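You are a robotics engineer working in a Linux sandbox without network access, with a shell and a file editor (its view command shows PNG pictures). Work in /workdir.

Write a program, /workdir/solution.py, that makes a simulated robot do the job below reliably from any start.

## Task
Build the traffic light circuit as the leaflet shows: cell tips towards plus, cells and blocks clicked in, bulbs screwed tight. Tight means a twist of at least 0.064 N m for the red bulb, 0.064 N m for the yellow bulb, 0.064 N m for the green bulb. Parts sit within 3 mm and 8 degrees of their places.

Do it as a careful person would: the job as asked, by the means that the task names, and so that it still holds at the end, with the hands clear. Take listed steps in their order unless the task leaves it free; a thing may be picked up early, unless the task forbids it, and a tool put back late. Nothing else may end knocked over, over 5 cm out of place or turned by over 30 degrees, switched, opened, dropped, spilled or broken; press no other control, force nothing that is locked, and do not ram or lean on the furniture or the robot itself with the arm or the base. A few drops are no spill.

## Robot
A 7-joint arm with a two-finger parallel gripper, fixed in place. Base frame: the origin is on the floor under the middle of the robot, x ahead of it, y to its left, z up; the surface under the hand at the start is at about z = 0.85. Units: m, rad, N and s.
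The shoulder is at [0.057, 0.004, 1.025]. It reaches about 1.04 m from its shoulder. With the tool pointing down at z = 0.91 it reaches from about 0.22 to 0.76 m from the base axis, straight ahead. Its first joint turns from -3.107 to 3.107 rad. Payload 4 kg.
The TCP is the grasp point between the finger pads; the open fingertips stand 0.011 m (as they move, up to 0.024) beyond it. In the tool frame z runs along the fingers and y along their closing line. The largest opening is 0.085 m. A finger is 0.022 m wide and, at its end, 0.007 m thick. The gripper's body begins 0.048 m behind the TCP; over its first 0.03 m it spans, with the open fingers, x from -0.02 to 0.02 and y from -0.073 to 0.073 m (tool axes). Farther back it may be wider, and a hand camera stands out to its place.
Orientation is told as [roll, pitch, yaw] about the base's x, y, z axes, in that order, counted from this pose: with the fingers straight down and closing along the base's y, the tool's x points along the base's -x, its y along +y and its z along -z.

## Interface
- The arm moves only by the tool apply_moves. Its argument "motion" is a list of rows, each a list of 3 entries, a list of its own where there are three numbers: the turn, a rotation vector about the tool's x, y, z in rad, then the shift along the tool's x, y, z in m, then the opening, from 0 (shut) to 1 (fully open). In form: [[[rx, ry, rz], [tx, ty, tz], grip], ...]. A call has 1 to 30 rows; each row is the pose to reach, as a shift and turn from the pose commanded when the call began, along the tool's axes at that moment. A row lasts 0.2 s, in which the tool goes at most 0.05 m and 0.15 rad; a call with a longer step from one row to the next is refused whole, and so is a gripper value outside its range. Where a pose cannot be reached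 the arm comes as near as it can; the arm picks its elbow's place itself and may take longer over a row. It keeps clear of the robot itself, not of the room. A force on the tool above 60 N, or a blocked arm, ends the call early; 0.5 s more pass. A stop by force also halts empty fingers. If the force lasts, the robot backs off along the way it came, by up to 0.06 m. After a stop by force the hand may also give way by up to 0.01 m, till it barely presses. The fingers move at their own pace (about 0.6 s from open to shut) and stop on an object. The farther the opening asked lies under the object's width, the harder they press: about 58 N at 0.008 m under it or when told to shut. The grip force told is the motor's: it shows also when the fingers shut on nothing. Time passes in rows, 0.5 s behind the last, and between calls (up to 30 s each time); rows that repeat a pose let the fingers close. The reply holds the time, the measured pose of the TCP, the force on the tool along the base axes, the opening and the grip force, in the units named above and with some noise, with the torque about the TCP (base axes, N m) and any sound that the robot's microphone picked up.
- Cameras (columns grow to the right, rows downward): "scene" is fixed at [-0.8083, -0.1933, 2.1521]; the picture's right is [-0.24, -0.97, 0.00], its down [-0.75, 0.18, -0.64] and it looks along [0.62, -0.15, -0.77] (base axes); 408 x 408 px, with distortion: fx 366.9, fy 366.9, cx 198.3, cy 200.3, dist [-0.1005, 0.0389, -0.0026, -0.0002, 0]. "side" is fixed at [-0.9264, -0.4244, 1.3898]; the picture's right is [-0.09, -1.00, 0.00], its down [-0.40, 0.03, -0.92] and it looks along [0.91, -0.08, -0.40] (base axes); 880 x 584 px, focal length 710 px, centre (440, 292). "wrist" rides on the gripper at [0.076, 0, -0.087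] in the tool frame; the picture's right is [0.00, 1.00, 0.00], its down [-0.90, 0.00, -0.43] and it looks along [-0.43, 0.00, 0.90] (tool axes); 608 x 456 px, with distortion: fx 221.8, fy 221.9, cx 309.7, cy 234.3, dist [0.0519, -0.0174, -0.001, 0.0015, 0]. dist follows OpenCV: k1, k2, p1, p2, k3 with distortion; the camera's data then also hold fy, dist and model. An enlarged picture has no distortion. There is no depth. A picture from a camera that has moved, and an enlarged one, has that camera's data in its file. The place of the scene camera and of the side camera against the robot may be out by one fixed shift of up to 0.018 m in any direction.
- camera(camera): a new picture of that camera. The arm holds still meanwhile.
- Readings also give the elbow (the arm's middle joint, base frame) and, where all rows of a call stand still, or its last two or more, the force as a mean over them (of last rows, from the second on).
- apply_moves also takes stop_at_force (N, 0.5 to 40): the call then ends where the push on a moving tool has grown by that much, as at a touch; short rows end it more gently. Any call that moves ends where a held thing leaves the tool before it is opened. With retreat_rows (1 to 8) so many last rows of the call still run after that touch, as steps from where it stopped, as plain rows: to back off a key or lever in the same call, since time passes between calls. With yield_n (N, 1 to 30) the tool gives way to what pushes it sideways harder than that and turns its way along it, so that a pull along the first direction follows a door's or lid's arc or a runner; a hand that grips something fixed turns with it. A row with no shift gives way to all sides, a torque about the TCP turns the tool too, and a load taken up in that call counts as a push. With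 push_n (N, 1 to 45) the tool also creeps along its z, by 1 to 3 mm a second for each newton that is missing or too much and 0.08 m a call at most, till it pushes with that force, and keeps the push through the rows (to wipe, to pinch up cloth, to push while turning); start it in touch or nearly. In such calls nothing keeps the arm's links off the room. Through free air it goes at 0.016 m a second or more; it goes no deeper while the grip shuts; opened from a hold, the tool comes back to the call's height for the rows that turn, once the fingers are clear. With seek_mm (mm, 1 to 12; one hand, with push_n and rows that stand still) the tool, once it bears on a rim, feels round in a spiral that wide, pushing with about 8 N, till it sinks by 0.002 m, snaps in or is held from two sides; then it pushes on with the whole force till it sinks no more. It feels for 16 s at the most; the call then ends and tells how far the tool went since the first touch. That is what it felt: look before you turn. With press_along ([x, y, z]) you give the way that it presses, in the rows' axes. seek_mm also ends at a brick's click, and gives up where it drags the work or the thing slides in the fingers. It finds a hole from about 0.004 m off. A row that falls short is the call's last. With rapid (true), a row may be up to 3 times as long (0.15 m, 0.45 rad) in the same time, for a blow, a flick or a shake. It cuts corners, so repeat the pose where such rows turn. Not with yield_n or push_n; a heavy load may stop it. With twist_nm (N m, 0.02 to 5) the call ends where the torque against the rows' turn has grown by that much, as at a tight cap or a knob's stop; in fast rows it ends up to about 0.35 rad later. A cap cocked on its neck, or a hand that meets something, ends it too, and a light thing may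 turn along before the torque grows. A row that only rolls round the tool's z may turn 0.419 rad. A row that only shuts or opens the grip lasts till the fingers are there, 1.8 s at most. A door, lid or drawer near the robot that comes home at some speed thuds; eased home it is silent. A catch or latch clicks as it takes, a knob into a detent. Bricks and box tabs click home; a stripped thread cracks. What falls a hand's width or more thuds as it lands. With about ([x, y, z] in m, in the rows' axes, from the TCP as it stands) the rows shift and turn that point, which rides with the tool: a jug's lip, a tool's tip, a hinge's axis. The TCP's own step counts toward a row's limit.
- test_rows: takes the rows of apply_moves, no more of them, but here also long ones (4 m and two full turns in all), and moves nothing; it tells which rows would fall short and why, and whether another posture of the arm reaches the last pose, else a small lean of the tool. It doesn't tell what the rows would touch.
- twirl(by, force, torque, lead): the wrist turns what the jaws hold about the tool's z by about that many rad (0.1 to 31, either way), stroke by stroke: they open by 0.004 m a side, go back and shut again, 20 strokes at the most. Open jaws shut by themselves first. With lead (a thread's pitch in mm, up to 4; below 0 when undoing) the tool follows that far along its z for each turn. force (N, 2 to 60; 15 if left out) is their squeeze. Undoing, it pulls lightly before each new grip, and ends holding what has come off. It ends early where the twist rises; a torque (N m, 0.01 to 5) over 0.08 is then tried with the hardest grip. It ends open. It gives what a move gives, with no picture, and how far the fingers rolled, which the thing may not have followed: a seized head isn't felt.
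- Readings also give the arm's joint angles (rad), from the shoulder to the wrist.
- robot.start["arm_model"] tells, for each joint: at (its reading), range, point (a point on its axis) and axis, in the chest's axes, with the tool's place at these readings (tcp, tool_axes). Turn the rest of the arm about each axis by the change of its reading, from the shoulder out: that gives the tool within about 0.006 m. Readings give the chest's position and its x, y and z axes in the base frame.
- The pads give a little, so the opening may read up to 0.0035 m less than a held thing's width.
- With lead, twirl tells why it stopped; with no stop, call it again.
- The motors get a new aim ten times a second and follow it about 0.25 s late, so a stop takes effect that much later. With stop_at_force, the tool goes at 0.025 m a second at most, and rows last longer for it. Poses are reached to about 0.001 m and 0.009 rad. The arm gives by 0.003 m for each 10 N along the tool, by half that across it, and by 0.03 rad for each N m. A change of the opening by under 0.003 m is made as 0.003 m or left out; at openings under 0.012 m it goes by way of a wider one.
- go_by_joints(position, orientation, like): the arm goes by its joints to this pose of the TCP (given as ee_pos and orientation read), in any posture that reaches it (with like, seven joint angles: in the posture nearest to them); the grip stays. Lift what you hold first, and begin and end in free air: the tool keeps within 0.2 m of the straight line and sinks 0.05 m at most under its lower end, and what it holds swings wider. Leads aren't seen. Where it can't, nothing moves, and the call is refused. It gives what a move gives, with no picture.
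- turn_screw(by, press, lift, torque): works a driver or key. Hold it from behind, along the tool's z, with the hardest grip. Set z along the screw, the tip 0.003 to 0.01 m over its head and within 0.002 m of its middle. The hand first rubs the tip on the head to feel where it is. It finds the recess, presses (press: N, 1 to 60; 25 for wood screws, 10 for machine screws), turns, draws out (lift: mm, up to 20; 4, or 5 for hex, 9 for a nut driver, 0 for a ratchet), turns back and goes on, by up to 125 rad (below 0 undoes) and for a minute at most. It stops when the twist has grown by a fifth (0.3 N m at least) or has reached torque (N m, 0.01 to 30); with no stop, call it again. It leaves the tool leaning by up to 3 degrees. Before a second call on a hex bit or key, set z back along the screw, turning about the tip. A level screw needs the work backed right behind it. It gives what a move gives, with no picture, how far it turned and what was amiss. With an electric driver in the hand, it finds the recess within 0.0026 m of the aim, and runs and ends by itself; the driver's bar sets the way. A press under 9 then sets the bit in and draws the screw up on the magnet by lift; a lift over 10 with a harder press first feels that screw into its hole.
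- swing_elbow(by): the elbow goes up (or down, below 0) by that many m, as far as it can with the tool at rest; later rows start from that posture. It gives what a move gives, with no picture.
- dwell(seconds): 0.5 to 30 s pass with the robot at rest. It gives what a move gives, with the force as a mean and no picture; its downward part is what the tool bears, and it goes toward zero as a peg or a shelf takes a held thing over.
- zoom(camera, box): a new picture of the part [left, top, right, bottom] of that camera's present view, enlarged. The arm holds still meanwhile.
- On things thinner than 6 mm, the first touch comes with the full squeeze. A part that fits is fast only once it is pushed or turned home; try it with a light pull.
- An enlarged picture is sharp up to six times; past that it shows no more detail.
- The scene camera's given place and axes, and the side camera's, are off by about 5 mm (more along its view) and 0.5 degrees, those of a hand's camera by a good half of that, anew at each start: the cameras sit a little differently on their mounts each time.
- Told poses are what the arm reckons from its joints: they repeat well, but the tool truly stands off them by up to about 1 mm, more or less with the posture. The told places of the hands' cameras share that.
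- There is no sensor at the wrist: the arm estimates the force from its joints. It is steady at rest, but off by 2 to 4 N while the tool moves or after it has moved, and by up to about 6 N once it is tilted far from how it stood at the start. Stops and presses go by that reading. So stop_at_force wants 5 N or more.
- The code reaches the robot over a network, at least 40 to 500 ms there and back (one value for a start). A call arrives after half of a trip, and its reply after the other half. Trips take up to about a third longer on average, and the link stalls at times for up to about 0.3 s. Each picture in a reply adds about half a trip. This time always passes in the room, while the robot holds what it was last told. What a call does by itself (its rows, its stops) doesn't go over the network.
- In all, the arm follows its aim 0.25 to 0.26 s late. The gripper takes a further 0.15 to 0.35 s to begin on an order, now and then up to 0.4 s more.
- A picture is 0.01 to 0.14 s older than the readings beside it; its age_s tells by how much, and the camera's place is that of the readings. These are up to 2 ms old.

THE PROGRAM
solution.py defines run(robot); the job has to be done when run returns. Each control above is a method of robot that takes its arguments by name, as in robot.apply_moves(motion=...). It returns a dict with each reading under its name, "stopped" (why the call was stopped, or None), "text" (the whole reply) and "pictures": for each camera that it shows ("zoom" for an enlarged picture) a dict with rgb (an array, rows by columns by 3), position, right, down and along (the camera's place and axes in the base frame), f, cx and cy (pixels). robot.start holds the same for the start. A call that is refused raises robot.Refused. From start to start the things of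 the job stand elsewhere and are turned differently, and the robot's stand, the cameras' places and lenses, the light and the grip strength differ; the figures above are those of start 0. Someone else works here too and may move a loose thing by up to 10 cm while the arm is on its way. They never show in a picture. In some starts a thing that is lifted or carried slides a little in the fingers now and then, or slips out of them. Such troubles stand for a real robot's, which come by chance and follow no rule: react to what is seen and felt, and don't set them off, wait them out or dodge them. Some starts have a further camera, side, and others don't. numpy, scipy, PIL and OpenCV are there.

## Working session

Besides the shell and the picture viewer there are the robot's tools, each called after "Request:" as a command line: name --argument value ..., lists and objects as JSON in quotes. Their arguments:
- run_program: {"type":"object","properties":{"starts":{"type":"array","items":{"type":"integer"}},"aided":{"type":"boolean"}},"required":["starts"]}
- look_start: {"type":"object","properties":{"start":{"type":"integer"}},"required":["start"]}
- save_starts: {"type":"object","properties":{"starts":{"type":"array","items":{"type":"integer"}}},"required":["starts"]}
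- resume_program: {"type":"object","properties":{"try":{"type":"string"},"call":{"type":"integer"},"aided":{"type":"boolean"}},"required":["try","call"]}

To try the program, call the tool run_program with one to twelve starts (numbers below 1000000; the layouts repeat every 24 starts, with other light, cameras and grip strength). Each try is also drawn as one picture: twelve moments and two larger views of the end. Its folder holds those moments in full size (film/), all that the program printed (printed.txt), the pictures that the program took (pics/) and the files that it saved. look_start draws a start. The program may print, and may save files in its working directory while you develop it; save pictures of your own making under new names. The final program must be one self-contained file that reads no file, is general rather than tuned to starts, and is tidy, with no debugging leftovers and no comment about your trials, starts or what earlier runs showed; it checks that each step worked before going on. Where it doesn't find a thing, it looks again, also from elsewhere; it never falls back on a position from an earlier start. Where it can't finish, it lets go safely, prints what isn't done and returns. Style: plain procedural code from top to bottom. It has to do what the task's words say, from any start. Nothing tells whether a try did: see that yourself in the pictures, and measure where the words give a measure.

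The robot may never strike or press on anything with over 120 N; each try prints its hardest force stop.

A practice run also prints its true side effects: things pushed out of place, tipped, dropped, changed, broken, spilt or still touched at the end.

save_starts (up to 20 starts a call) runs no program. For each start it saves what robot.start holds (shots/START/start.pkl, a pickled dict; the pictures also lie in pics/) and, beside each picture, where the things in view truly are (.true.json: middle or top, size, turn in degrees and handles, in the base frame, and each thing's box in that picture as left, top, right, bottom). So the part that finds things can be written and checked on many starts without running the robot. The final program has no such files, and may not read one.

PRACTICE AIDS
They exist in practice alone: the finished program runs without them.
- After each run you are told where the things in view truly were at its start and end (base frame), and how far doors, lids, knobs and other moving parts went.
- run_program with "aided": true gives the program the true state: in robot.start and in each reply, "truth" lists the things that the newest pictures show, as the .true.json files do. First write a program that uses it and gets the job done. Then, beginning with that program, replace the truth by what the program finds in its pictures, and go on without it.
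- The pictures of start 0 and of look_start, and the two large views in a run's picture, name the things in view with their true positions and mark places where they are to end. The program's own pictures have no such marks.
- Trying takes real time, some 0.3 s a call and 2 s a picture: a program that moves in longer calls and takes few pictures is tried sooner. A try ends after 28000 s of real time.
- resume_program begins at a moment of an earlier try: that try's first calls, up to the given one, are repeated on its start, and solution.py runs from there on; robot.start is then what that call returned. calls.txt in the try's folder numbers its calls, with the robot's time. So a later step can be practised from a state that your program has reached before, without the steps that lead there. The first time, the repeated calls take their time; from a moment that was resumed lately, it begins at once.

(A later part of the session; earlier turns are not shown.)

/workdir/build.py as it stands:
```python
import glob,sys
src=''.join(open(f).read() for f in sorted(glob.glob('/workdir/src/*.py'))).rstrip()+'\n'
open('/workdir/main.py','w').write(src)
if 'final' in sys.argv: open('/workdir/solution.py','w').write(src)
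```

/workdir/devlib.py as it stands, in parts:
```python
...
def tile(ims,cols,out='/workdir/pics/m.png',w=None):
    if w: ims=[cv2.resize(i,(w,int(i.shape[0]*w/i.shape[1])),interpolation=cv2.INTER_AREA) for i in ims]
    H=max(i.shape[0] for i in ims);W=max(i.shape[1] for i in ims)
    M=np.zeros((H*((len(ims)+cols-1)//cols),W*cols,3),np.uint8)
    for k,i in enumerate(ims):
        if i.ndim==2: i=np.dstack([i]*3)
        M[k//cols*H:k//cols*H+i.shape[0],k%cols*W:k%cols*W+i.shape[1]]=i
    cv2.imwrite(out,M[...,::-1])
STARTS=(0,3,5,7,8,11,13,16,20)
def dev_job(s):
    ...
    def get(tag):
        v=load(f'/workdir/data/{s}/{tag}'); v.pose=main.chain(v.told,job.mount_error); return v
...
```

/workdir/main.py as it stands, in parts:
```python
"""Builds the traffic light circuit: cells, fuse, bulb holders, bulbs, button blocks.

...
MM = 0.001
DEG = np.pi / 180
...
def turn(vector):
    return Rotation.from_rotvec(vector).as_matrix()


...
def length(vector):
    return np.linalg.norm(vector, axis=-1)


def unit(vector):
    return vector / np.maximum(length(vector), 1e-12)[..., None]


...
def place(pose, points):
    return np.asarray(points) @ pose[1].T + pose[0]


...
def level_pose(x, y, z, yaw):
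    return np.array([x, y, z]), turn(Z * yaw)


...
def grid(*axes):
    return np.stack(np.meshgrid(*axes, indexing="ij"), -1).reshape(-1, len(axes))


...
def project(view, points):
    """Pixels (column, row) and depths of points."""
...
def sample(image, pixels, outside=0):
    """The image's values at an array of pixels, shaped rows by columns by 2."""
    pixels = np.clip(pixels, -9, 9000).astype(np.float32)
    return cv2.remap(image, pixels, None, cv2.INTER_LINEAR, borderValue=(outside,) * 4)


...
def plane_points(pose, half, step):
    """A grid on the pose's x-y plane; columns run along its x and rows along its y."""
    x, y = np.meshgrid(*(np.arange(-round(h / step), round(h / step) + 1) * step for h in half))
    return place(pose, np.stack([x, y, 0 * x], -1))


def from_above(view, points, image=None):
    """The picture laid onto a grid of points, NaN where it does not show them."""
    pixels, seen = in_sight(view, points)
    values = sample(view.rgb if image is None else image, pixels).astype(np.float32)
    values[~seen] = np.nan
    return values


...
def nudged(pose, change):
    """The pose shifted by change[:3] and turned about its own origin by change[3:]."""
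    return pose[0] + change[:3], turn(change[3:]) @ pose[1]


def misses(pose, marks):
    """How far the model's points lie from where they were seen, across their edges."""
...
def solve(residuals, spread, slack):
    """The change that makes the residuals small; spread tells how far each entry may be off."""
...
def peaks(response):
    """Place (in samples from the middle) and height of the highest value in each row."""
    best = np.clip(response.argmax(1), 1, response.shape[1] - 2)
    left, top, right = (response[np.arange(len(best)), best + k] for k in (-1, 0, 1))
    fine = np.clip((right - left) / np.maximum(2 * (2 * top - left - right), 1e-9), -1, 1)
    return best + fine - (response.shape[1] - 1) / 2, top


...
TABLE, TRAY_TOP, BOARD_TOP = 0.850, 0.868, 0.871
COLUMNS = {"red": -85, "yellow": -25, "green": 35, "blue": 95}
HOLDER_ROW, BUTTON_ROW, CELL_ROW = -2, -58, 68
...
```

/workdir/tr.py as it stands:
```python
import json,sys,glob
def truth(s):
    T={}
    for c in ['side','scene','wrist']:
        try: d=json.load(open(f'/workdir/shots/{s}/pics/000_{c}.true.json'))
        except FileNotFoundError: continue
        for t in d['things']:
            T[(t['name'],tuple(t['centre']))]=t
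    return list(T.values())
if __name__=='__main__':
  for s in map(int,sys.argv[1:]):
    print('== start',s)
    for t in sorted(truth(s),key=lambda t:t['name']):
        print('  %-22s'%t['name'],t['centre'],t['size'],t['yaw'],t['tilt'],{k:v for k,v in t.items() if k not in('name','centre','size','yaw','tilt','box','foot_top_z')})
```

View /workdir/pics/m.png

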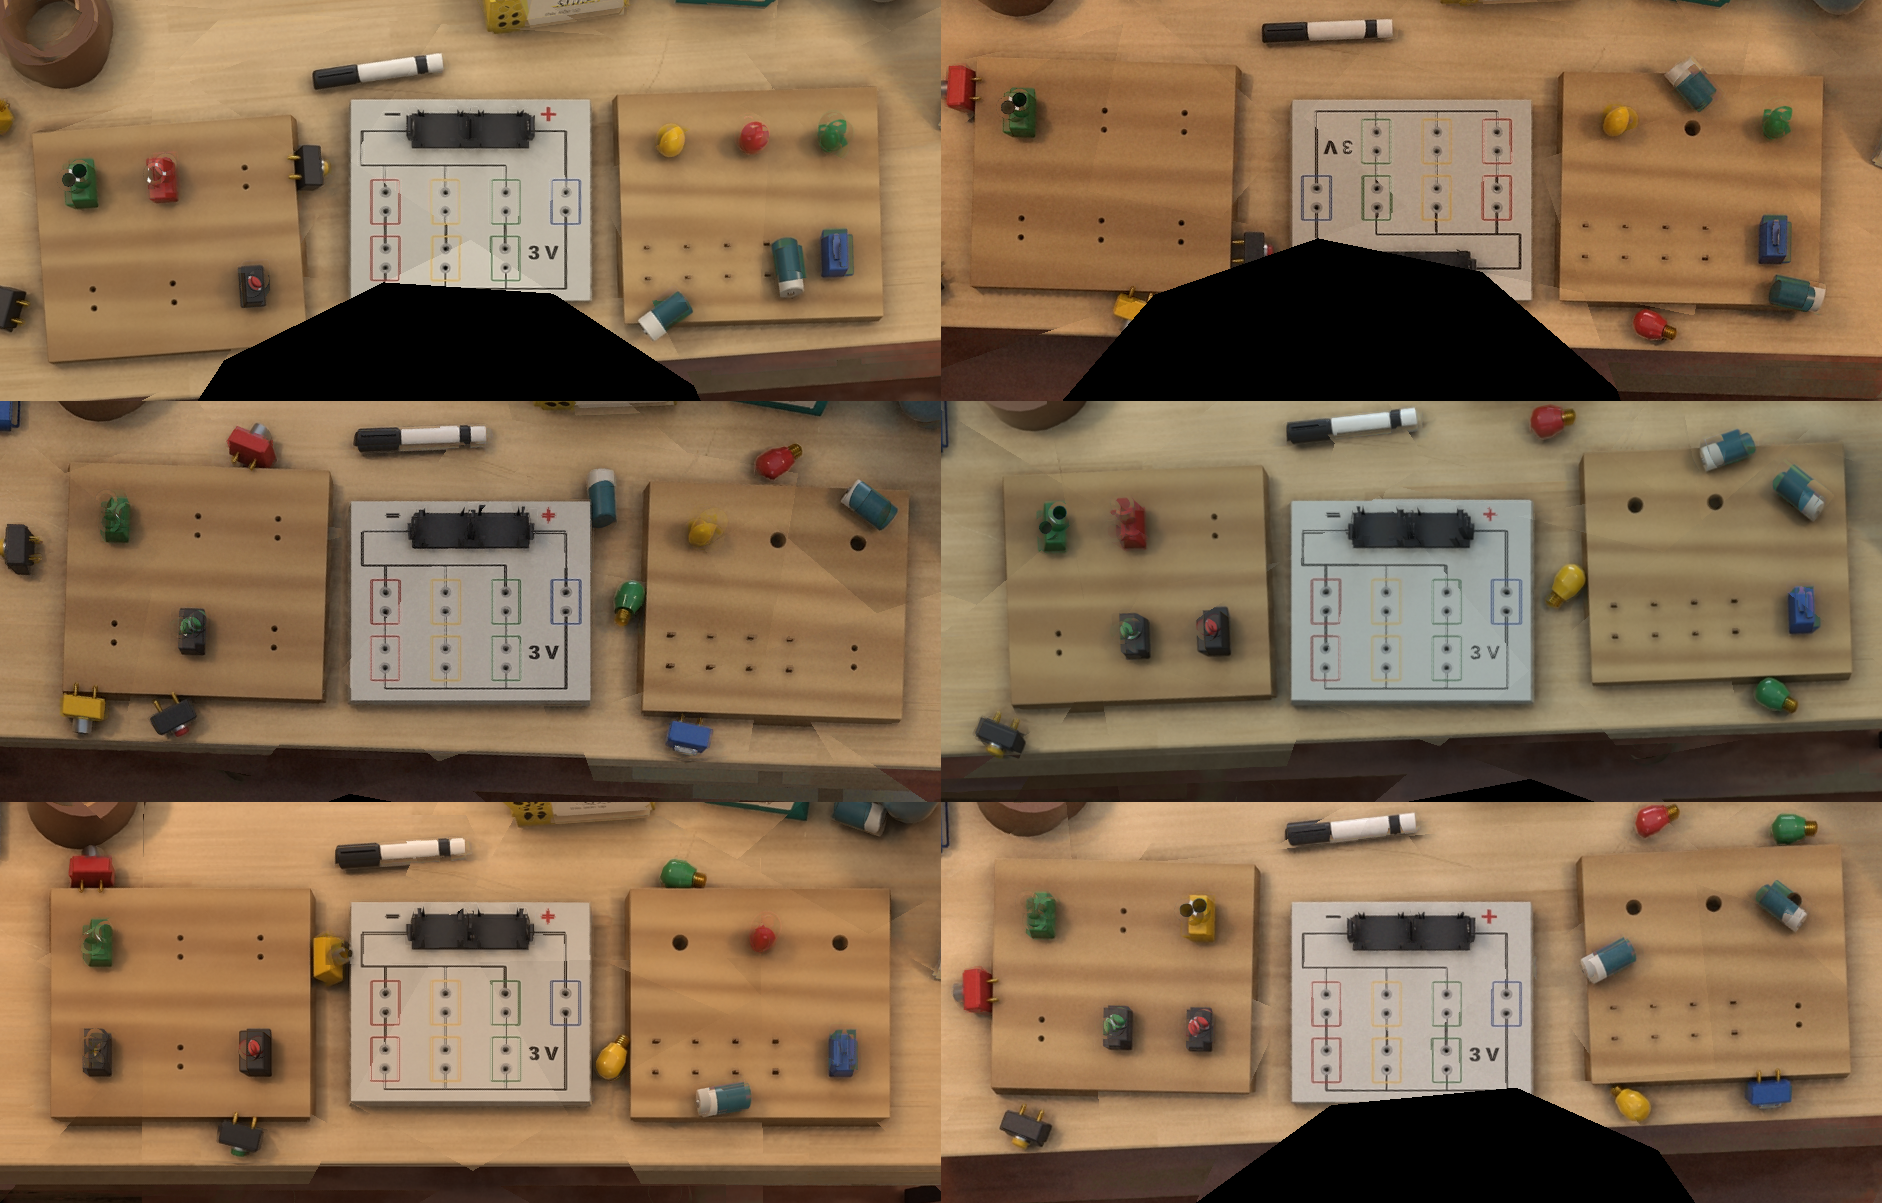

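```bash
cd /workdir && python3 - <<'E'
from devlib import *
from main import *
import tr
acc={}
for s in STARTS:
    job=dev_job(s); V=[job.get(f'cal{k}') for k in range(4)]
    P=plane_points(job.board,(0.11,0.09),2*MM)
    ws=[np.nanmedian(from_above(v,P).reshape(-1,3),0) for v in V]
    w=np.median(ws,0); gain=w.mean()/w
    print(s,[x.round().astype(int).tolist() for x in ws],gain.round(2))
    for i in range(12):
        for k in range(3):
            try: v=job.get(f'p{i:02d}_{k}')
            except Exception: continue
            t=v.truth; rgb=np.clip(v.rgb*gain,0,400).astype(np.float32)
            hsv=cv2.cvtColor(cv2.GaussianBlur(rgb,(0,0),1.5),cv2.COLOR_RGB2HSV)
            ref=np.percentile(hsv[...,2],75)
            px=project(v,np.array(t['centre']))[0].astype(int)
            name=t['name'] if 'button' not in t['name'] else 'button'
            if t['tilt']>60 or 'cell' in name or name.endswith('bulb'):
                q=hsv[px[1],px[0]]; acc.setdefault(name,[]).append([(q[0]+60)%360-60,q[1],q[2],q[2]/ref])
            q=np.median(hsv.reshape(-1,3)[::50],0); acc.setdefault('wood',[]).append([q[0],q[1],q[2],q[2]/ref])
for k,a in acc.items(): print('%-20s'%k,len(a),np.percentile(a,[5,50,95],axis=0).T.round(2).tolist())
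E
```

```text
0 [[189, 180, 163], [172, 164, 149], [181, 172, 156], [174, 166, 151]] [0.94 0.99 1.09]
3 [[176, 161, 145], [188, 172, 155], [190, 174, 157], [192, 176, 158]] [0.91 1.   1.11]
5 [[190, 171, 145], [170, 153, 129], [179, 161, 136], [183, 165, 140]] [0.89 0.99 1.16]
7 [[189, 164, 141], [167, 145, 123], [176, 153, 131], [165, 144, 122]] [0.87 1.   1.17]
8 [[158, 149, 138], [158, 148, 136], [164, 155, 144], [160, 151, 139]] [0.94 0.99 1.08]
11 [[162, 169, 163], [155, 162, 157], [159, 166, 161], [162, 169, 164]] [1.02 0.98 1.01]
13 [[183, 176, 163], [188, 180, 167], [185, 178, 165], [184, 176, 163]] [0.95 0.99 1.07]
16 [[197, 173, 149], [200, 175, 150], [174, 153, 131], [187, 165, 142]] [0.88 1.   1.16]
20 [[205, 192, 180], [187, 175, 165], [210, 197, 184], [191, 179, 168]] [0.94 1.   1.07]
button               48 [[-8.08, 233.26, 275.61], [0.04, 0.07, 0.13], [39.08, 55.93, 75.64], [0.29, 0.35, 0.44]]
wood                 324 [[31.15, 33.06, 34.77], [0.31, 0.39, 0.43], [120.87, 142.52, 170.06], [0.84, 0.93, 0.96]]
yellow bulb holder   18 [[41.82, 43.57, 44.76], [0.7, 0.78, 0.9], [133.5, 168.1, 216.94], [0.76, 1.11, 1.18]]
yellow bulb          27 [[42.23, 44.03, 45.61], [0.55, 0.73, 0.88], [146.11, 180.15, 214.42], [0.98, 1.12, 1.31]]
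red bulb             27 [[-4.12, -0.72, 7.74], [0.25, 0.59, 0.73], [121.6, 143.13, 204.72], [0.84, 0.92, 1.32]]
round cell           54 [[196.05, 198.0, 199.45], [0.31, 0.45, 0.5], [76.83, 94.65, 120.93], [0.54, 0.64, 0.73]]
green bulb           27 [[134.61, 142.11, 145.89], [0.39, 0.5, 0.6], [83.91, 107.65, 135.78], [0.59, 0.69, 0.77]]
green bulb holder    6 [[121.65, 136.56, 137.73], [0.36, 0.49, 0.57], [97.45, 109.71, 124.53], [0.61, 0.67, 0.75]]
red bulb holder      15 [[-2.42, 1.98, 4.95], [0.56, 0.65, 0.75], [107.61, 155.57, 169.95], [0.68, 0.89, 1.01]]
fuse block           9 [[220.68, 221.67, 222.89], [0.57, 0.62, 0.67], [133.23, 144.57, 159.95], [0.82, 0.87, 0.96]]
```

```bash
cd /workdir && cat > src/35_colours.py <<'E'
# ---------------------------------------------------------------- colours

def ramp(values, zero, one):
    return np.clip((values - zero) / (one - zero), 0, 1)


def colours_of(rgb, balance):
    """For each colour's name, how much each pixel has it, from 0 to 1."""
    smooth = cv2.GaussianBlur(rgb.astype(np.float32), (0, 0), 0.8) * balance
    hue, strength, light = cv2.split(cv2.cvtColor(smooth, cv2.COLOR_RGB2HSV))
    strength = strength * light / (light + 4)

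    def tint(low, high, soft):
        return ramp(np.abs((hue - (low + high) / 2 + 180) % 360 - 180), (high - low) / 2 + soft, (high - low) / 2)

    grey = ramp(strength, 0.3, 0.18)
    gold = tint(36, 54, 4) * ramp(strength + (hue - 40) / 50, 0.56, 0.68)
    return {"red": tint(-12, 8, 8) * ramp(strength, 0.4, 0.54) * ramp(light, 40, 65),
            "yellow": gold * ramp(light, 40, 70),
            "green": tint(100, 158, 15) * ramp(strength, 0.15, 0.3),
            "teal": tint(180, 206, 8) * ramp(strength, 0.15, 0.28),
            "blue": tint(215, 235, 8) * ramp(strength, 0.3, 0.45),
            "black": grey * ramp(light, 115, 85),
            "white": grey * ramp(light, 80, 115),
            "metal": grey,
            "wood": tint(27, 39, 5) * ramp(strength, 0.14, 0.22) * ramp(light, 25, 45) * (1 - gold)}


def white_balance(views, board):
    points = plane_points(board, (0.11, 0.09), 3 * MM)
    white = np.nanmedian([from_above(view, points) for view in views], axis=(0, 1, 2))
    return (white.mean() / white).astype(np.float32)


E
python3 build.py && cat >> devlib.py <<'E'
PAL=dict(red=(255,0,0),yellow=(255,230,0),green=(0,220,0),teal=(0,200,220),blue=(30,30,255),black=(130,0,160),white=(255,255,255),wood=(110,80,50))
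def paint(c): return np.clip(sum(c[k][...,None]*np.array(p) for k,p in PAL.items()),0,255).astype(np.uint8)
_dj=dev_job
def dev_job(s):
    import main
    job=_dj(s); job.balance=main.white_balance([job.get(f'cal{k}') for k in range(4)],job.board); return job
E
rm -f pics/m.png; python3 - <<'E'
from devlib import *
from main import *
ims=[]
for s,L in ((7,(0,2,4,6)),(11,(1,3,6,8)),(8,(2,4,7,9)),(13,(3,7,9,11))):
    job=dev_job(s)
    for i in L:
        v=job.get(f'p{i:02d}_{i%3}'); ims+=[v.rgb,paint(colours_of(v.rgb,job.balance))]
for s in (7,11):
    job=dev_job(s)
    for k in ('sv0','sv5'):
        v=job.get(k); ims+=[v.rgb,paint(colours_of(v.rgb,job.balance))]
tile(ims,8,w=240)
E
```

```text
(no output)
```

View /workdir/pics/m.png

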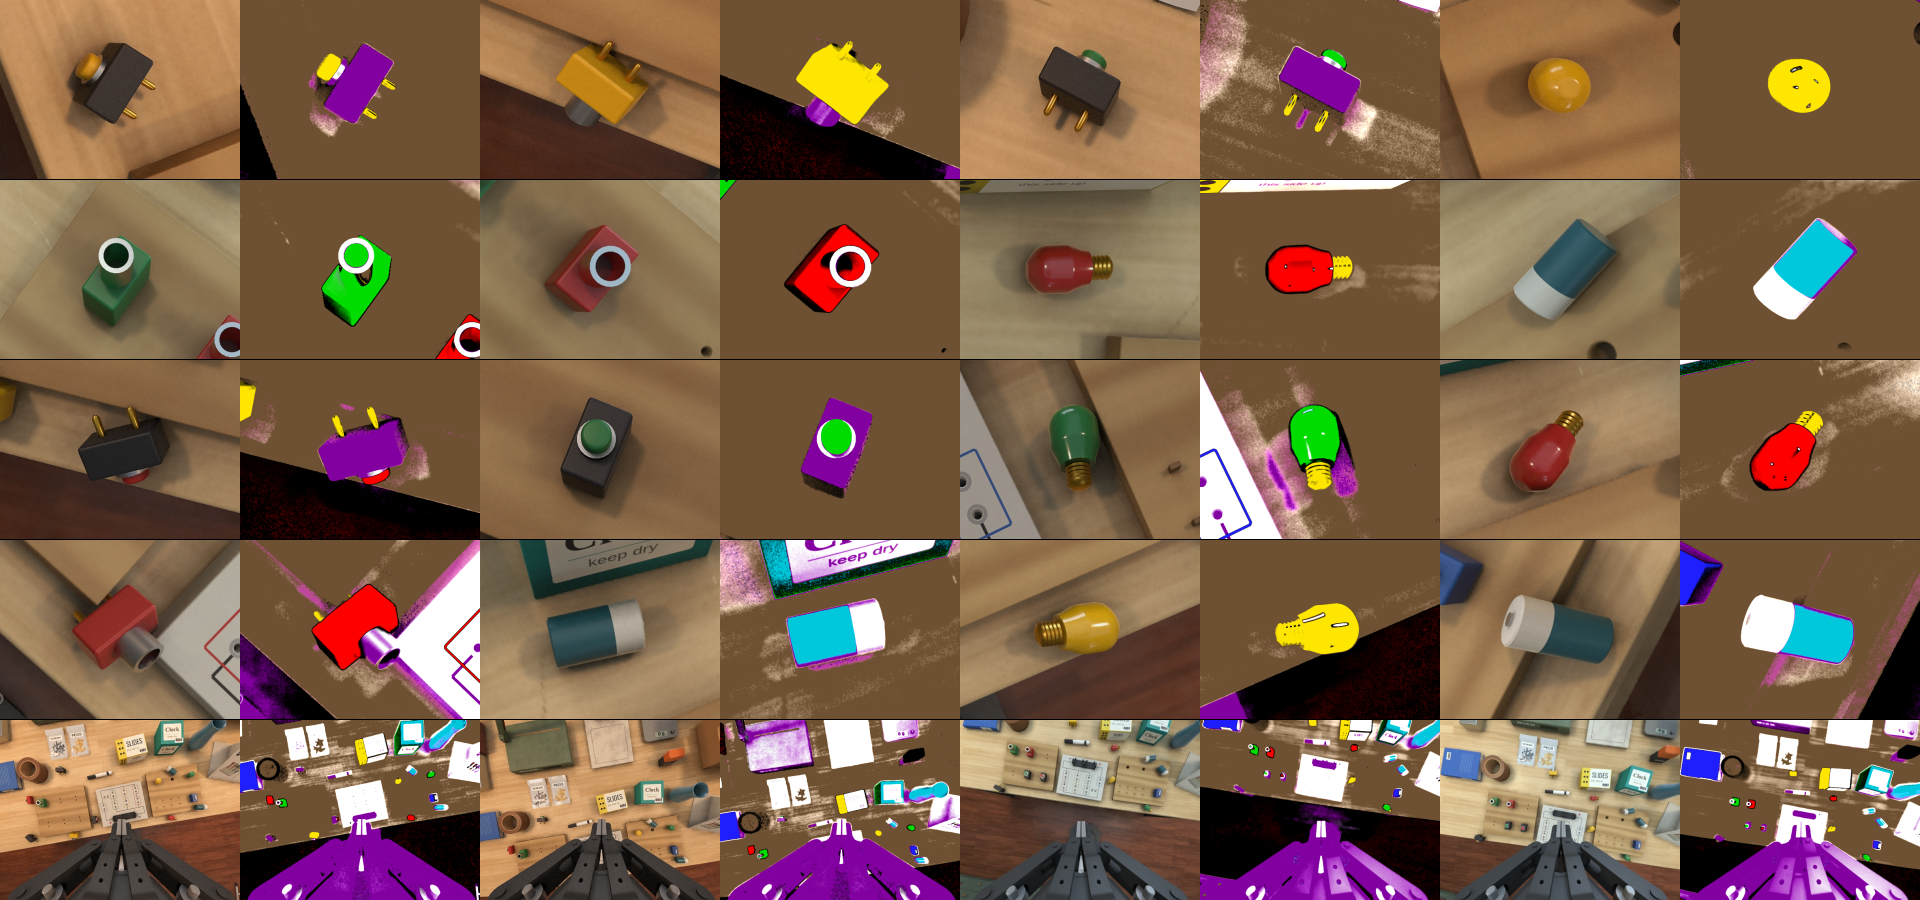

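```bash
cd /workdir && python3 - <<'E'
s=open('src/35_colours.py').read()
s=s.replace('''    grey = ramp(strength, 0.3, 0.18)
''','''    level = light / np.clip(np.percentile(light[::8, ::8], 75), 120, 190)
    grey = ramp(strength, 0.26, 0.16)
''').replace('''"black": grey * ramp(light, 115, 85),''','''"black": ramp(level + strength, 0.74, 0.62) * ramp(strength, 0.48, 0.36),''').replace('''grey * ramp(light, 80, 115),''','''grey * ramp(level, 0.5, 0.7),''')
open('src/35_colours.py','w').write(s)
E
cat > src/50_parts.py <<'E'
# ---------------------------------------------------------------- shapes of the parts

def lathe(*profile, sides=24):
    """Corners of a round piece along z, from (radius, height) pairs in mm."""
    angles = np.arange(sides) * 2 * np.pi / sides
    return np.array([(r * np.cos(a), r * np.sin(a), z) for r, z in profile for a in angles]) * MM


def rounded_box(half, radius):
    corner = np.array(half) - radius + radius * np.vstack([np.eye(3), unit(1 - np.eye(3)), unit(np.ones(3))])
    return (grid(*[[-1, 1]] * 3)[:, None] * corner).reshape(-1, 3) * MM


def make_kind(family, colour, pieces, heart=0.0):
    """A part as convex pieces stacked along z; the first piece is its body, with its middle at heart."""
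    return Record(family=family, colour=colour, heart=Z * heart * MM, name=f"{colour} {family}",
                  pieces=[Record(colour=name, points=points) for name, points in pieces],
                  spans=np.array([(points[:, 2].min(), points[:, 2].max()) for _, points in pieces]))


def block_kind(family, colour, body, *tops):
    pin = lathe((1.0, -22), (2, -20), (2, -10), sides=8)
    pins = [("brass", pin + Y * side * 9.5 * MM) for side in (-1, 1)]
    return make_kind(family, colour, [(body, rounded_box((12, 20, 10), 1.2)), *tops, *pins])


LIGHTS = ("red", "yellow", "green")
GLASS = lathe((8.8, -16), (13, -6), (13.5, 0), (13, 5), (11.2, 9.7), (8.3, 13.4), (4.5, 16))
CELL = make_kind("cell", "round", [("teal", lathe((12, -25), (12.8, -24.2), (12.8, 8.5))),
                                   ("white", lathe((12.8, 8.5), (12.8, 22.7), (12, 23.5))),
                                   ("metal", lathe((3.5, 23.5), (3.5, 25), sides=8))], heart=-8)
FUSE = block_kind("fuse block", "blue", "blue", ("metal", lathe((2.6, -10), (2.6, 10), sides=8)[:, [0, 2, 1]] + Z * 13.4 * MM))
HOLDERS = [block_kind("holder", c, c, ("metal", lathe((9.5, 10), (9.5, 24)))) for c in LIGHTS]
BULBS = [make_kind("bulb", c, [(c, GLASS), ("brass", lathe((3, -29), (6.3, -26), (6.3, -16), sides=12))]) for c in LIGHTS]
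BUTTONS = [block_kind("button block", c, "black", ("metal", lathe((9, 10), (9, 14))),
                      (c, lathe((7, 14), (7, 17.5), (5.5, 19)))) for c in LIGHTS]
KINDS = [CELL, FUSE, *HOLDERS, *BULBS, *BUTTONS]


def is_round(kind):
    return kind.family in ("cell", "bulb")


# ---------------------------------------------------------------- finding a part's pose

def ground(job, points):
    """Height of the table, tray or board under each point."""
    heights = np.full(points.shape[:-1], TABLE)
    for pose, half in [(tray.pose, TRAY_HALF) for tray in job.trays] + [(job.board, BOARD_HALF)]:
        heights[(np.abs((points - pose[0]) @ pose[1][:, :2]) < half).all(-1)] = pose[0][2]
    return heights


def drawn(job, view, kind, positions, rotations, scale):
    """For each pose, a picture of which piece shows where (1 is the body, 0 the rest)."""
    corners = []
    for piece in kind.pieces:
        points = piece.points @ rotations.transpose(0, 2, 1) + positions[:, None]
        if piece.colour == "brass":
            points[..., 2] = np.maximum(points[..., 2], ground(job, points.mean(1))[:, None])
        corners.append(np.clip(((project(view, points)[0] + 0.5) * scale - 0.5) * 16, -3e4, 3e4).astype(np.int32))
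    eye = ((view.pose[0] - positions) * rotations[:, :, 2]).sum(-1)[:, None]
    orders = np.argsort(-np.maximum(kind.spans[:, 0] - eye, eye - kind.spans[:, 1]), axis=1).tolist()
    labels = np.zeros((len(positions), *np.round(np.array(view.rgb.shape[:2]) * scale).astype(int)), np.uint8)
    for k, order in enumerate(orders):
        for index in order:
            cv2.fillConvexPoly(labels[k], cv2.convexHull(corners[index][k]), index + 1, cv2.LINE_4, 4)
    return labels


def colour_map(job, view, name):
    if not hasattr(view, "colours"):
        view.colours = colours_of(view.rgb, job.balance)
    return view.colours["yellow" if name == "brass" else name]


def pixels_per_metre(view, point):
    return view.focal[0] / project(view, point)[1]


def likeness(job, views, kind, point):
    """A function that tells, for many poses near the point, how well each explains the pictures."""
    tables = []
    for view in views:
        scale = min(1.0, 1 / (1.2 * MM * pixels_per_metre(view, point)))
        gains = [0 * colour_map(job, view, "wood")]
        for index, piece in enumerate(kind.pieces):
            has = colour_map(job, view, piece.colour)
            if piece.colour == "metal":
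                gains.append(has - 0.5 * colour_map(job, view, "wood"))
            else:
                gains.append((2 * has - 1) * (2 if index and piece.colour != "white" else 1))
        gains.append(-colour_map(job, view, kind.pieces[0].colour))
        size = tuple(np.round(np.array(view.rgb.shape[1::-1]) * scale).astype(int))
        tables.append((view, scale, np.stack([cv2.resize(g, size, interpolation=cv2.INTER_AREA).ravel() for g in gains])))

    def scores(positions, rotations):
        total = 0
        for view, scale, gains in tables:
            labels = drawn(job, view, kind, positions, rotations, scale)
            rows = labels.reshape(-1, labels.shape[2])
            rows[(cv2.dilate(rows, np.ones((5, 5), np.uint8)) > 0) & (rows == 0)] = len(gains) - 1
            total = total + np.take_along_axis(gains, labels.reshape(len(labels), -1), 0).sum(1)
        return total / len(tables)

    return scores


def heart_of(job, views, colour, point, reach):
    """The middle of the part-sized patch of this colour that all pictures show near the point."""
    steps = np.arange(-reach, reach + 1e-6, 2 * MM)
    points = grid(point[0] + steps, point[1] + steps, np.arange(TABLE + 10 * MM, TABLE + 48 * MM, 2 * MM))
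    total = 0
    for view in views:
        small = cv2.resize(colour_map(job, view, colour), None, fx=0.25, fy=0.25, interpolation=cv2.INTER_AREA)
        size = MM * pixels_per_metre(view, point) / 4
        patch = cv2.GaussianBlur(small, (0, 0), 7 * size) - cv2.GaussianBlur(small, (0, 0), 22 * size)
        total = total + sample(patch, project(view, points.reshape(len(steps), -1, 3))[0] / 4 - 0.375).ravel()
    return points[total.argmax()]


def edge_marks(job, view, kind, pose, reach):
    """Where the pieces' outlines are seen, and how many places on them were looked at."""
    labels = drawn(job, view, kind, pose[0][None], pose[1][None], 1.0)[0]
    size = MM * pixels_per_metre(view, pose[0])
    side, stride = 4, max(0.2 * size, 0.5)
    offsets = np.arange(-int(reach / MM * size / stride) - side, int(reach / MM * size / stride) + side + 1) * stride
    marks, looked = [], 0
    for index, piece in enumerate(kind.pieces):
        corners = project(view, place(pose, piece.points))[0].astype(np.float32)
        ring = cv2.convexHull(corners, returnPoints=False)[:, 0]
        ring = np.r_[ring, ring[0]]
        sides = np.diff(corners[ring], axis=0)
        runs = np.r_[0, np.cumsum(length(sides))]
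        at = np.arange(0.5 * size, runs[-1], 1.2 * size)
        points = np.stack([np.interp(at, runs, piece.points[ring, k]) for k in range(3)], 1)
        normals = unit(sides[np.searchsorted(runs, at) - 1])[:, ::-1] * [1, -1]
        pixels, _ = project(view, place(pose, points))
        inner = np.clip(np.rint(pixels - 2 * normals).astype(int), 0, np.array(labels.shape[::-1]) - 1)
        shown = (labels[inner[:, 1], inner[:, 0]] == index + 1) & (inner > 0).all(1) & (inner + 1 < labels.shape[::-1]).all(1)
        shown &= place(pose, points)[:, 2] > ground(job, place(pose, points)) - 2 * MM
        if not shown.any():
            continue
        points, normals, pixels = points[shown], normals[shown], pixels[shown]
        lines = pixels[:, None] + normals[:, None] * offsets[:, None]
        has = ndimage.uniform_filter1d(sample(colour_map(job, view, piece.colour), lines), 3, axis=1)
        rgb = np.log(ndimage.gaussian_filter1d(sample(view.rgb, lines).astype(np.float32), 1, axis=1) + 25)
        jump = length(rgb[:, side + 1:1 - side] - rgb[:, side - 1:-1 - side])
        found, strength = peaks(jump * np.clip(has[:, :-2 * side] - 0.8 * has[:, 2 * side:] + 0.05, 0, 0.6))
        good = strength > 0.03
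        looked += len(good) * (piece.colour not in ("metal", "brass"))
        marks.append(Record(view=view, points=points[good], normals=normals[good], main=piece.colour not in ("metal", "brass"),
                            pixels=(pixels + normals * found[:, None] * stride)[good]))
    return marks, looked


def fit_edges(job, views, kind, pose, spread=(0.01,) * 3 + (0.3,) * 3, reaches=(3 * MM, 2 * MM, 1.2 * MM, 0.8 * MM)):
    """Draws the pose onto the outlines seen; also tells the share of them that it then matches."""
    for reach in reaches:
        found = [edge_marks(job, view, kind, pose, reach) for view in views]
        marks = [mark for some, _ in found for mark in some]
        if not any(mark.main for mark in marks):
            return pose, 0.0
        pose = nudged(pose, solve(lambda change: misses(nudged(pose, change), marks), spread, reach / 4))
    close = np.abs(misses(pose, [mark for mark in marks if mark.main])) < 0.5 * MM
    return pose, close.sum() / sum(looked for _, looked in found)


def search_pose(job, views, kind, heart):
    """The pose with its body near heart that explains the pictures best, and the share of outline matched."""
    scores, random = likeness(job, views, kind, heart), np.random.default_rng(1)
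    rotations = Rotation.random(200 if is_round(kind) else 500, random_state=1).as_matrix()
    hearts = np.tile(heart, (len(rotations), 1))
    for keep, shift, angle in ((16, 2.5 * MM, 0.2), (8, 1.5 * MM, 0.12), (4, MM, 0.06)):
        best = np.argsort(-scores(hearts - rotations @ kind.heart, rotations))[:keep]
        noise = random.normal(size=(160, 6)) * (np.arange(160) >= keep)[:, None]
        hearts = np.resize(hearts[best], (160, 3)) + noise[:, :3] * shift
        rotations = turn(noise[:, 3:] * angle) @ np.resize(rotations[best], (160, 3, 3))
    best = scores(hearts - rotations @ kind.heart, rotations).argmax()
    rolls = [rotations[best] @ turn(Y * quarter * np.pi / 2) for quarter in range(0, 4, 2 if is_round(kind) else 1)]
    fits = [fit_edges(job, views, kind, (hearts[best] - rotation @ kind.heart, rotation)) for rotation in rolls]
    values = scores(*map(np.array, zip(*[pose for pose, _ in fits])))
    return (*fits[values.argmax()], values.max())


E
sed -i 's/^COLUMNS = /BOARD_HALF, TRAY_HALF = np.array([120, 100]) * MM, np.array([130, 115]) * MM\nCOLUMNS = /' src/40_boards.py
python3 build.py && cat >> devlib.py <<'E'
def kind_for(name):
    import main
    name={'fuse block':'blue fuse block'}.get(name,name).replace('bulb holder','holder')
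    return [k for k in main.KINDS if k.name==name][0]
def true_trays(s):
    import main,tr
    return [Record(pose=main.level_pose(*t['centre'][:2],main.TRAY_TOP,t['yaw']*main.DEG),name=t['name']) for t in tr.truth(s%24) if t['name'] in('bulb board','plug block board')]
def overlay(job,v,kind,pose,marks=False):
    import main
    im=v.rgb.copy(); L=main.drawn(job,v,kind,pose[0][None],pose[1][None],1.0)[0]
    e=(L!=np.roll(L,1,0))|(L!=np.roll(L,1,1)); im[e]=(255,0,255)
    if marks:
        for m in main.edge_marks(job,v,kind,pose,0.0015)[0]:
            for p in m.pixels: cv2.circle(im,tuple(np.rint(p).astype(int).tolist()),1,(0,255,255),-1)
    return im
def true_centre(kind,pose):
    import main
    P=np.vstack([p.points for p in kind.pieces]); return main.place(pose,(P.min(0)+P.max(0))/2)
E
cat > t_parts.py <<'E'
from devlib import *
from main import *
import sys,time
out={}
for s in map(int,sys.argv[1:]):
    job=dev_job(s); job.trays=true_trays(s); ims=[]
    for i in range(12):
        V=[job.get(os.path.basename(f)) for f in sorted(glob.glob(f'data/{s}/p{i:02d}_*.pkl'))]
        t=V[0].truth; kind=kind_for(t['name']); t0=time.time()
        h=heart_of(job,V,kind.pieces[0].colour,np.array(t['centre'])+[0.004,-0.003,0],0.02)
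        pose,share,val=search_pose(job,V,kind,h)
        tilt=np.arccos(pose[1][2,2])/DEG
        print(s,i,'%-20s'%t['name'],'err',((true_centre(kind,pose)-t['centre'])*1000).round(1),'heart',(length(h-place(pose,kind.heart))*1000).round(1),'tilt',round(tilt),t['tilt'],'share %.2f val %.0f t %.1f'%(share,val,time.time()-t0))
        out[s,i]=pose
        ims.append(overlay(job,V[i%len(V)],kind,pose,True)[48:408,94:514])
    pickle.dump({k:v for k,v in out.items() if k[0]==s},open(f'data/{s}/poses.pk','wb'))
tile(ims,4)
E
rm -f pics/m.png; python3 t_parts.py 13
```

```text
13 0 green button block   err [-0.2  0.2 -0.5] heart 7.1 tilt 89 90 share 0.34 val 558 t 0.5
13 1 yellow button block  err [-4.3  3.   1.7] heart 10.6 tilt 15 0 share 0.36 val 559 t 0.4
13 2 green bulb holder    err [ 0.1 -0.5 -0.9] heart 11.0 tilt 92 90 share 0.66 val 639 t 0.4
13 3 red bulb holder      err [-0.9  0.2  0.5] heart 10.5 tilt 49 49 share 0.61 val 614 t 0.4
13 4 yellow bulb holder   err [-0.6 -0.3  0. ] heart 7.6 tilt 91 90 share 0.40 val 646 t 0.4
13 5 red button block     err [-1.1  0.3 -0.3] heart 8.6 tilt 90 90 share 0.74 val 681 t 0.5
13 6 red bulb             err [-0.8  0.6  0.1] heart 0.6 tilt 95 96 share 0.75 val 432 t 0.3
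13 7 round cell           err [-0.5  0.7 -0. ] heart 7.5 tilt 88 112 share 0.56 val 562 t 0.3
13 8 green bulb           err [-0.3 -0.4  2.7] heart 3.9 tilt 3 0 share 0.57 val 268 t 0.2
13 9 yellow bulb          err [-0.6  0.3  0.4] heart 3.1 tilt 99 96 share 0.64 val 550 t 0.3
13 10 fuse block           err [-2.7 -2.   0.2] heart 9.3 tilt 12 0 share 0.25 val 435 t 0.4
13 11 round cell           err [-0.7 -0.1 -0.2] heart 8.0 tilt 52 38 share 0.65 val 772 t 0.3
```

View /workdir/pics/m.png

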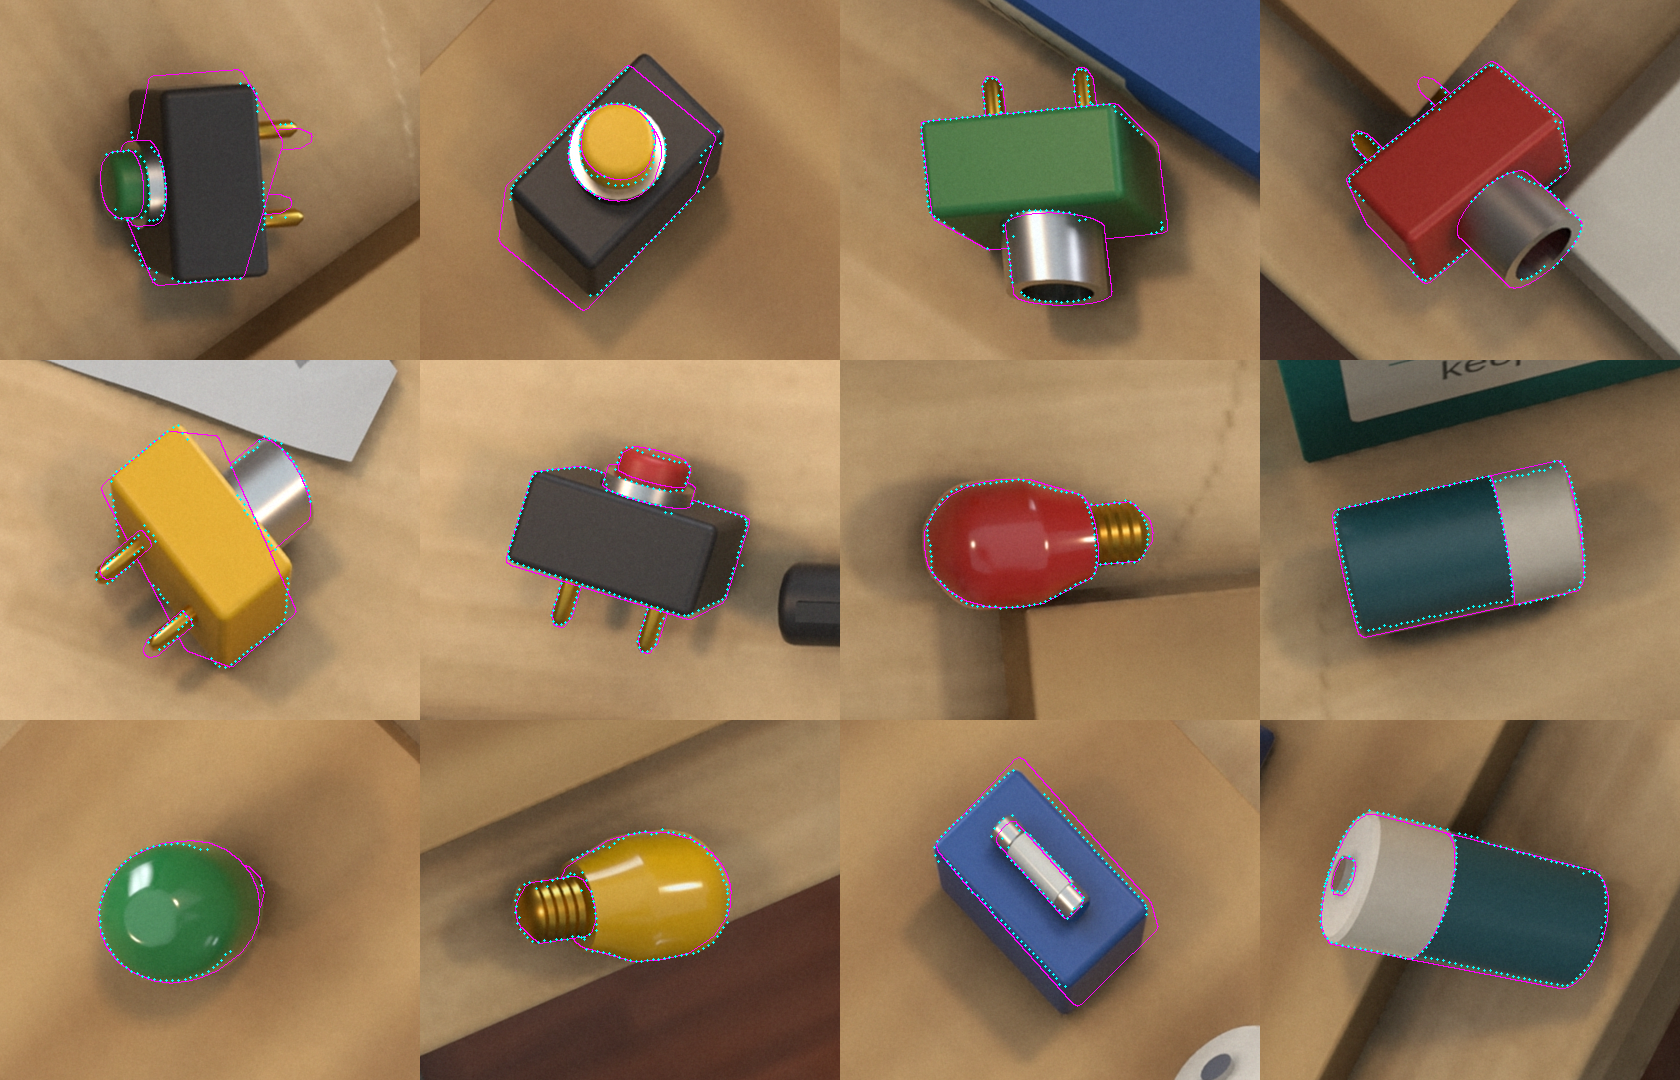

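```bash
cd /workdir && python3 - <<'E'
s=open('src/35_colours.py').read()
s=s.replace('''            "metal": grey,
''','''            "metal": grey,
            "dim": ramp(level + 0.5 * strength, 0.72, 0.55),
''')
open('src/35_colours.py','w').write(s)
s=open('src/50_parts.py').read()
s=s.replace('''                gains.append((2 * has - 1) * (2 if index and piece.colour != "white" else 1))''','''                lacks = (1 - has) * (1 - colour_map(job, view, "dim") * (piece.colour != "yellow"))
                gains.append((has - lacks) * (2 if index and piece.colour != "white" else 1))''')
s=s.replace('''    total = 0
    for view in views:
        small = cv2.resize(colour_map(job, view, colour), None, fx=0.25, fy=0.25, interpolation=cv2.INTER_AREA)
        size = MM * pixels_per_metre(view, point) / 4
        patch = cv2.GaussianBlur(small, (0, 0), 7 * size) - cv2.GaussianBlur(small, (0, 0), 22 * size)
        total = total + sample(patch, project(view, points.reshape(len(steps), -1, 3))[0] / 4 - 0.375).ravel()
    return points[total.argmax()]
''','''    total, inside = 0, 1
    for view in views:
        small = cv2.resize(colour_map(job, view, colour), None, fx=0.25, fy=0.25, interpolation=cv2.INTER_AREA)
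        size = MM * pixels_per_metre(view, point) / 4
        pixels = project(view, points.reshape(len(steps), -1, 3))[0] / 4 - 0.375
        patch = cv2.GaussianBlur(small, (0, 0), 8 * size) - cv2.GaussianBlur(small, (0, 0), 24 * size)
        total = total + sample(patch, pixels).ravel()
        inside = inside * sample(small, pixels).ravel()
    weights = (inside + 1e-6) * (length(points - points[total.argmax()]) < 30 * MM)
    return weights @ points / weights.sum()
''').replace('steps = np.arange(-reach, reach + 1e-6, 2 * MM)','steps = np.arange(-reach, reach + 1e-6, 2 * MM)')
s=s.replace('''Rotation.random(200 if is_round(kind) else 500, random_state=1)''','''Rotation.random(300 if is_round(kind) else 1200, random_state=1)''')
s=s.replace('''((16, 2.5 * MM, 0.2), (8, 1.5 * MM, 0.12), (4, MM, 0.06))''','''((30, 2.5 * MM, 0.15), (16, 2 * MM, 0.12), (8, MM, 0.08), (4, 0.6 * MM, 0.04))''').replace('160','240')
open('src/50_parts.py','w').write(s)
E
sed -i 's/,0.02)$/,0.03)/' t_parts.py; python3 build.py; rm -f pics/m.png; python3 t_parts.py 13
```

```text
13 0 green button block   err [-0.5  0.2 -0.9] heart 10.5 tilt 91 90 share 0.65 val 696 t 0.7
13 1 yellow button block  err [-1.2  0.3  0.3] heart 7.4 tilt 1 0 share 0.65 val 797 t 0.7
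13 2 green bulb holder    err [ 0.1 -0.5 -0.9] heart 12.4 tilt 92 90 share 0.66 val 725 t 0.7
13 3 red bulb holder      err [-0.9  0.2  0.5] heart 8.6 tilt 49 49 share 0.62 val 618 t 0.6
13 4 yellow bulb holder   err [-0.5 -0.6 -0.9] heart 11.6 tilt 90 90 share 0.70 val 719 t 0.7
13 5 red button block     err [-1.   0.3 -0.4] heart 10.9 tilt 90 90 share 0.74 val 695 t 0.7
13 6 red bulb             err [-0.8  0.6  0.1] heart 7.6 tilt 95 96 share 0.75 val 420 t 0.3
13 7 round cell           err [-0.5  0.7  0.1] heart 11.1 tilt 88 112 share 0.63 val 657 t 0.3
13 8 green bulb           err [0.9 0.3 2.7] heart 1.9 tilt 6 0 share 0.60 val 295 t 0.3
13 9 yellow bulb          err [-4.4 -1.2  6. ] heart 9.5 tilt 145 96 share 0.51 val 488 t 0.3
13 10 fuse block           err [-0.6  0.4 -0.9] heart 3.6 tilt 1 0 share 0.43 val 556 t 0.6
13 11 round cell           err [-0.7 -0.1 -0.2] heart 9.4 tilt 52 38 share 0.65 val 825 t 0.4
```

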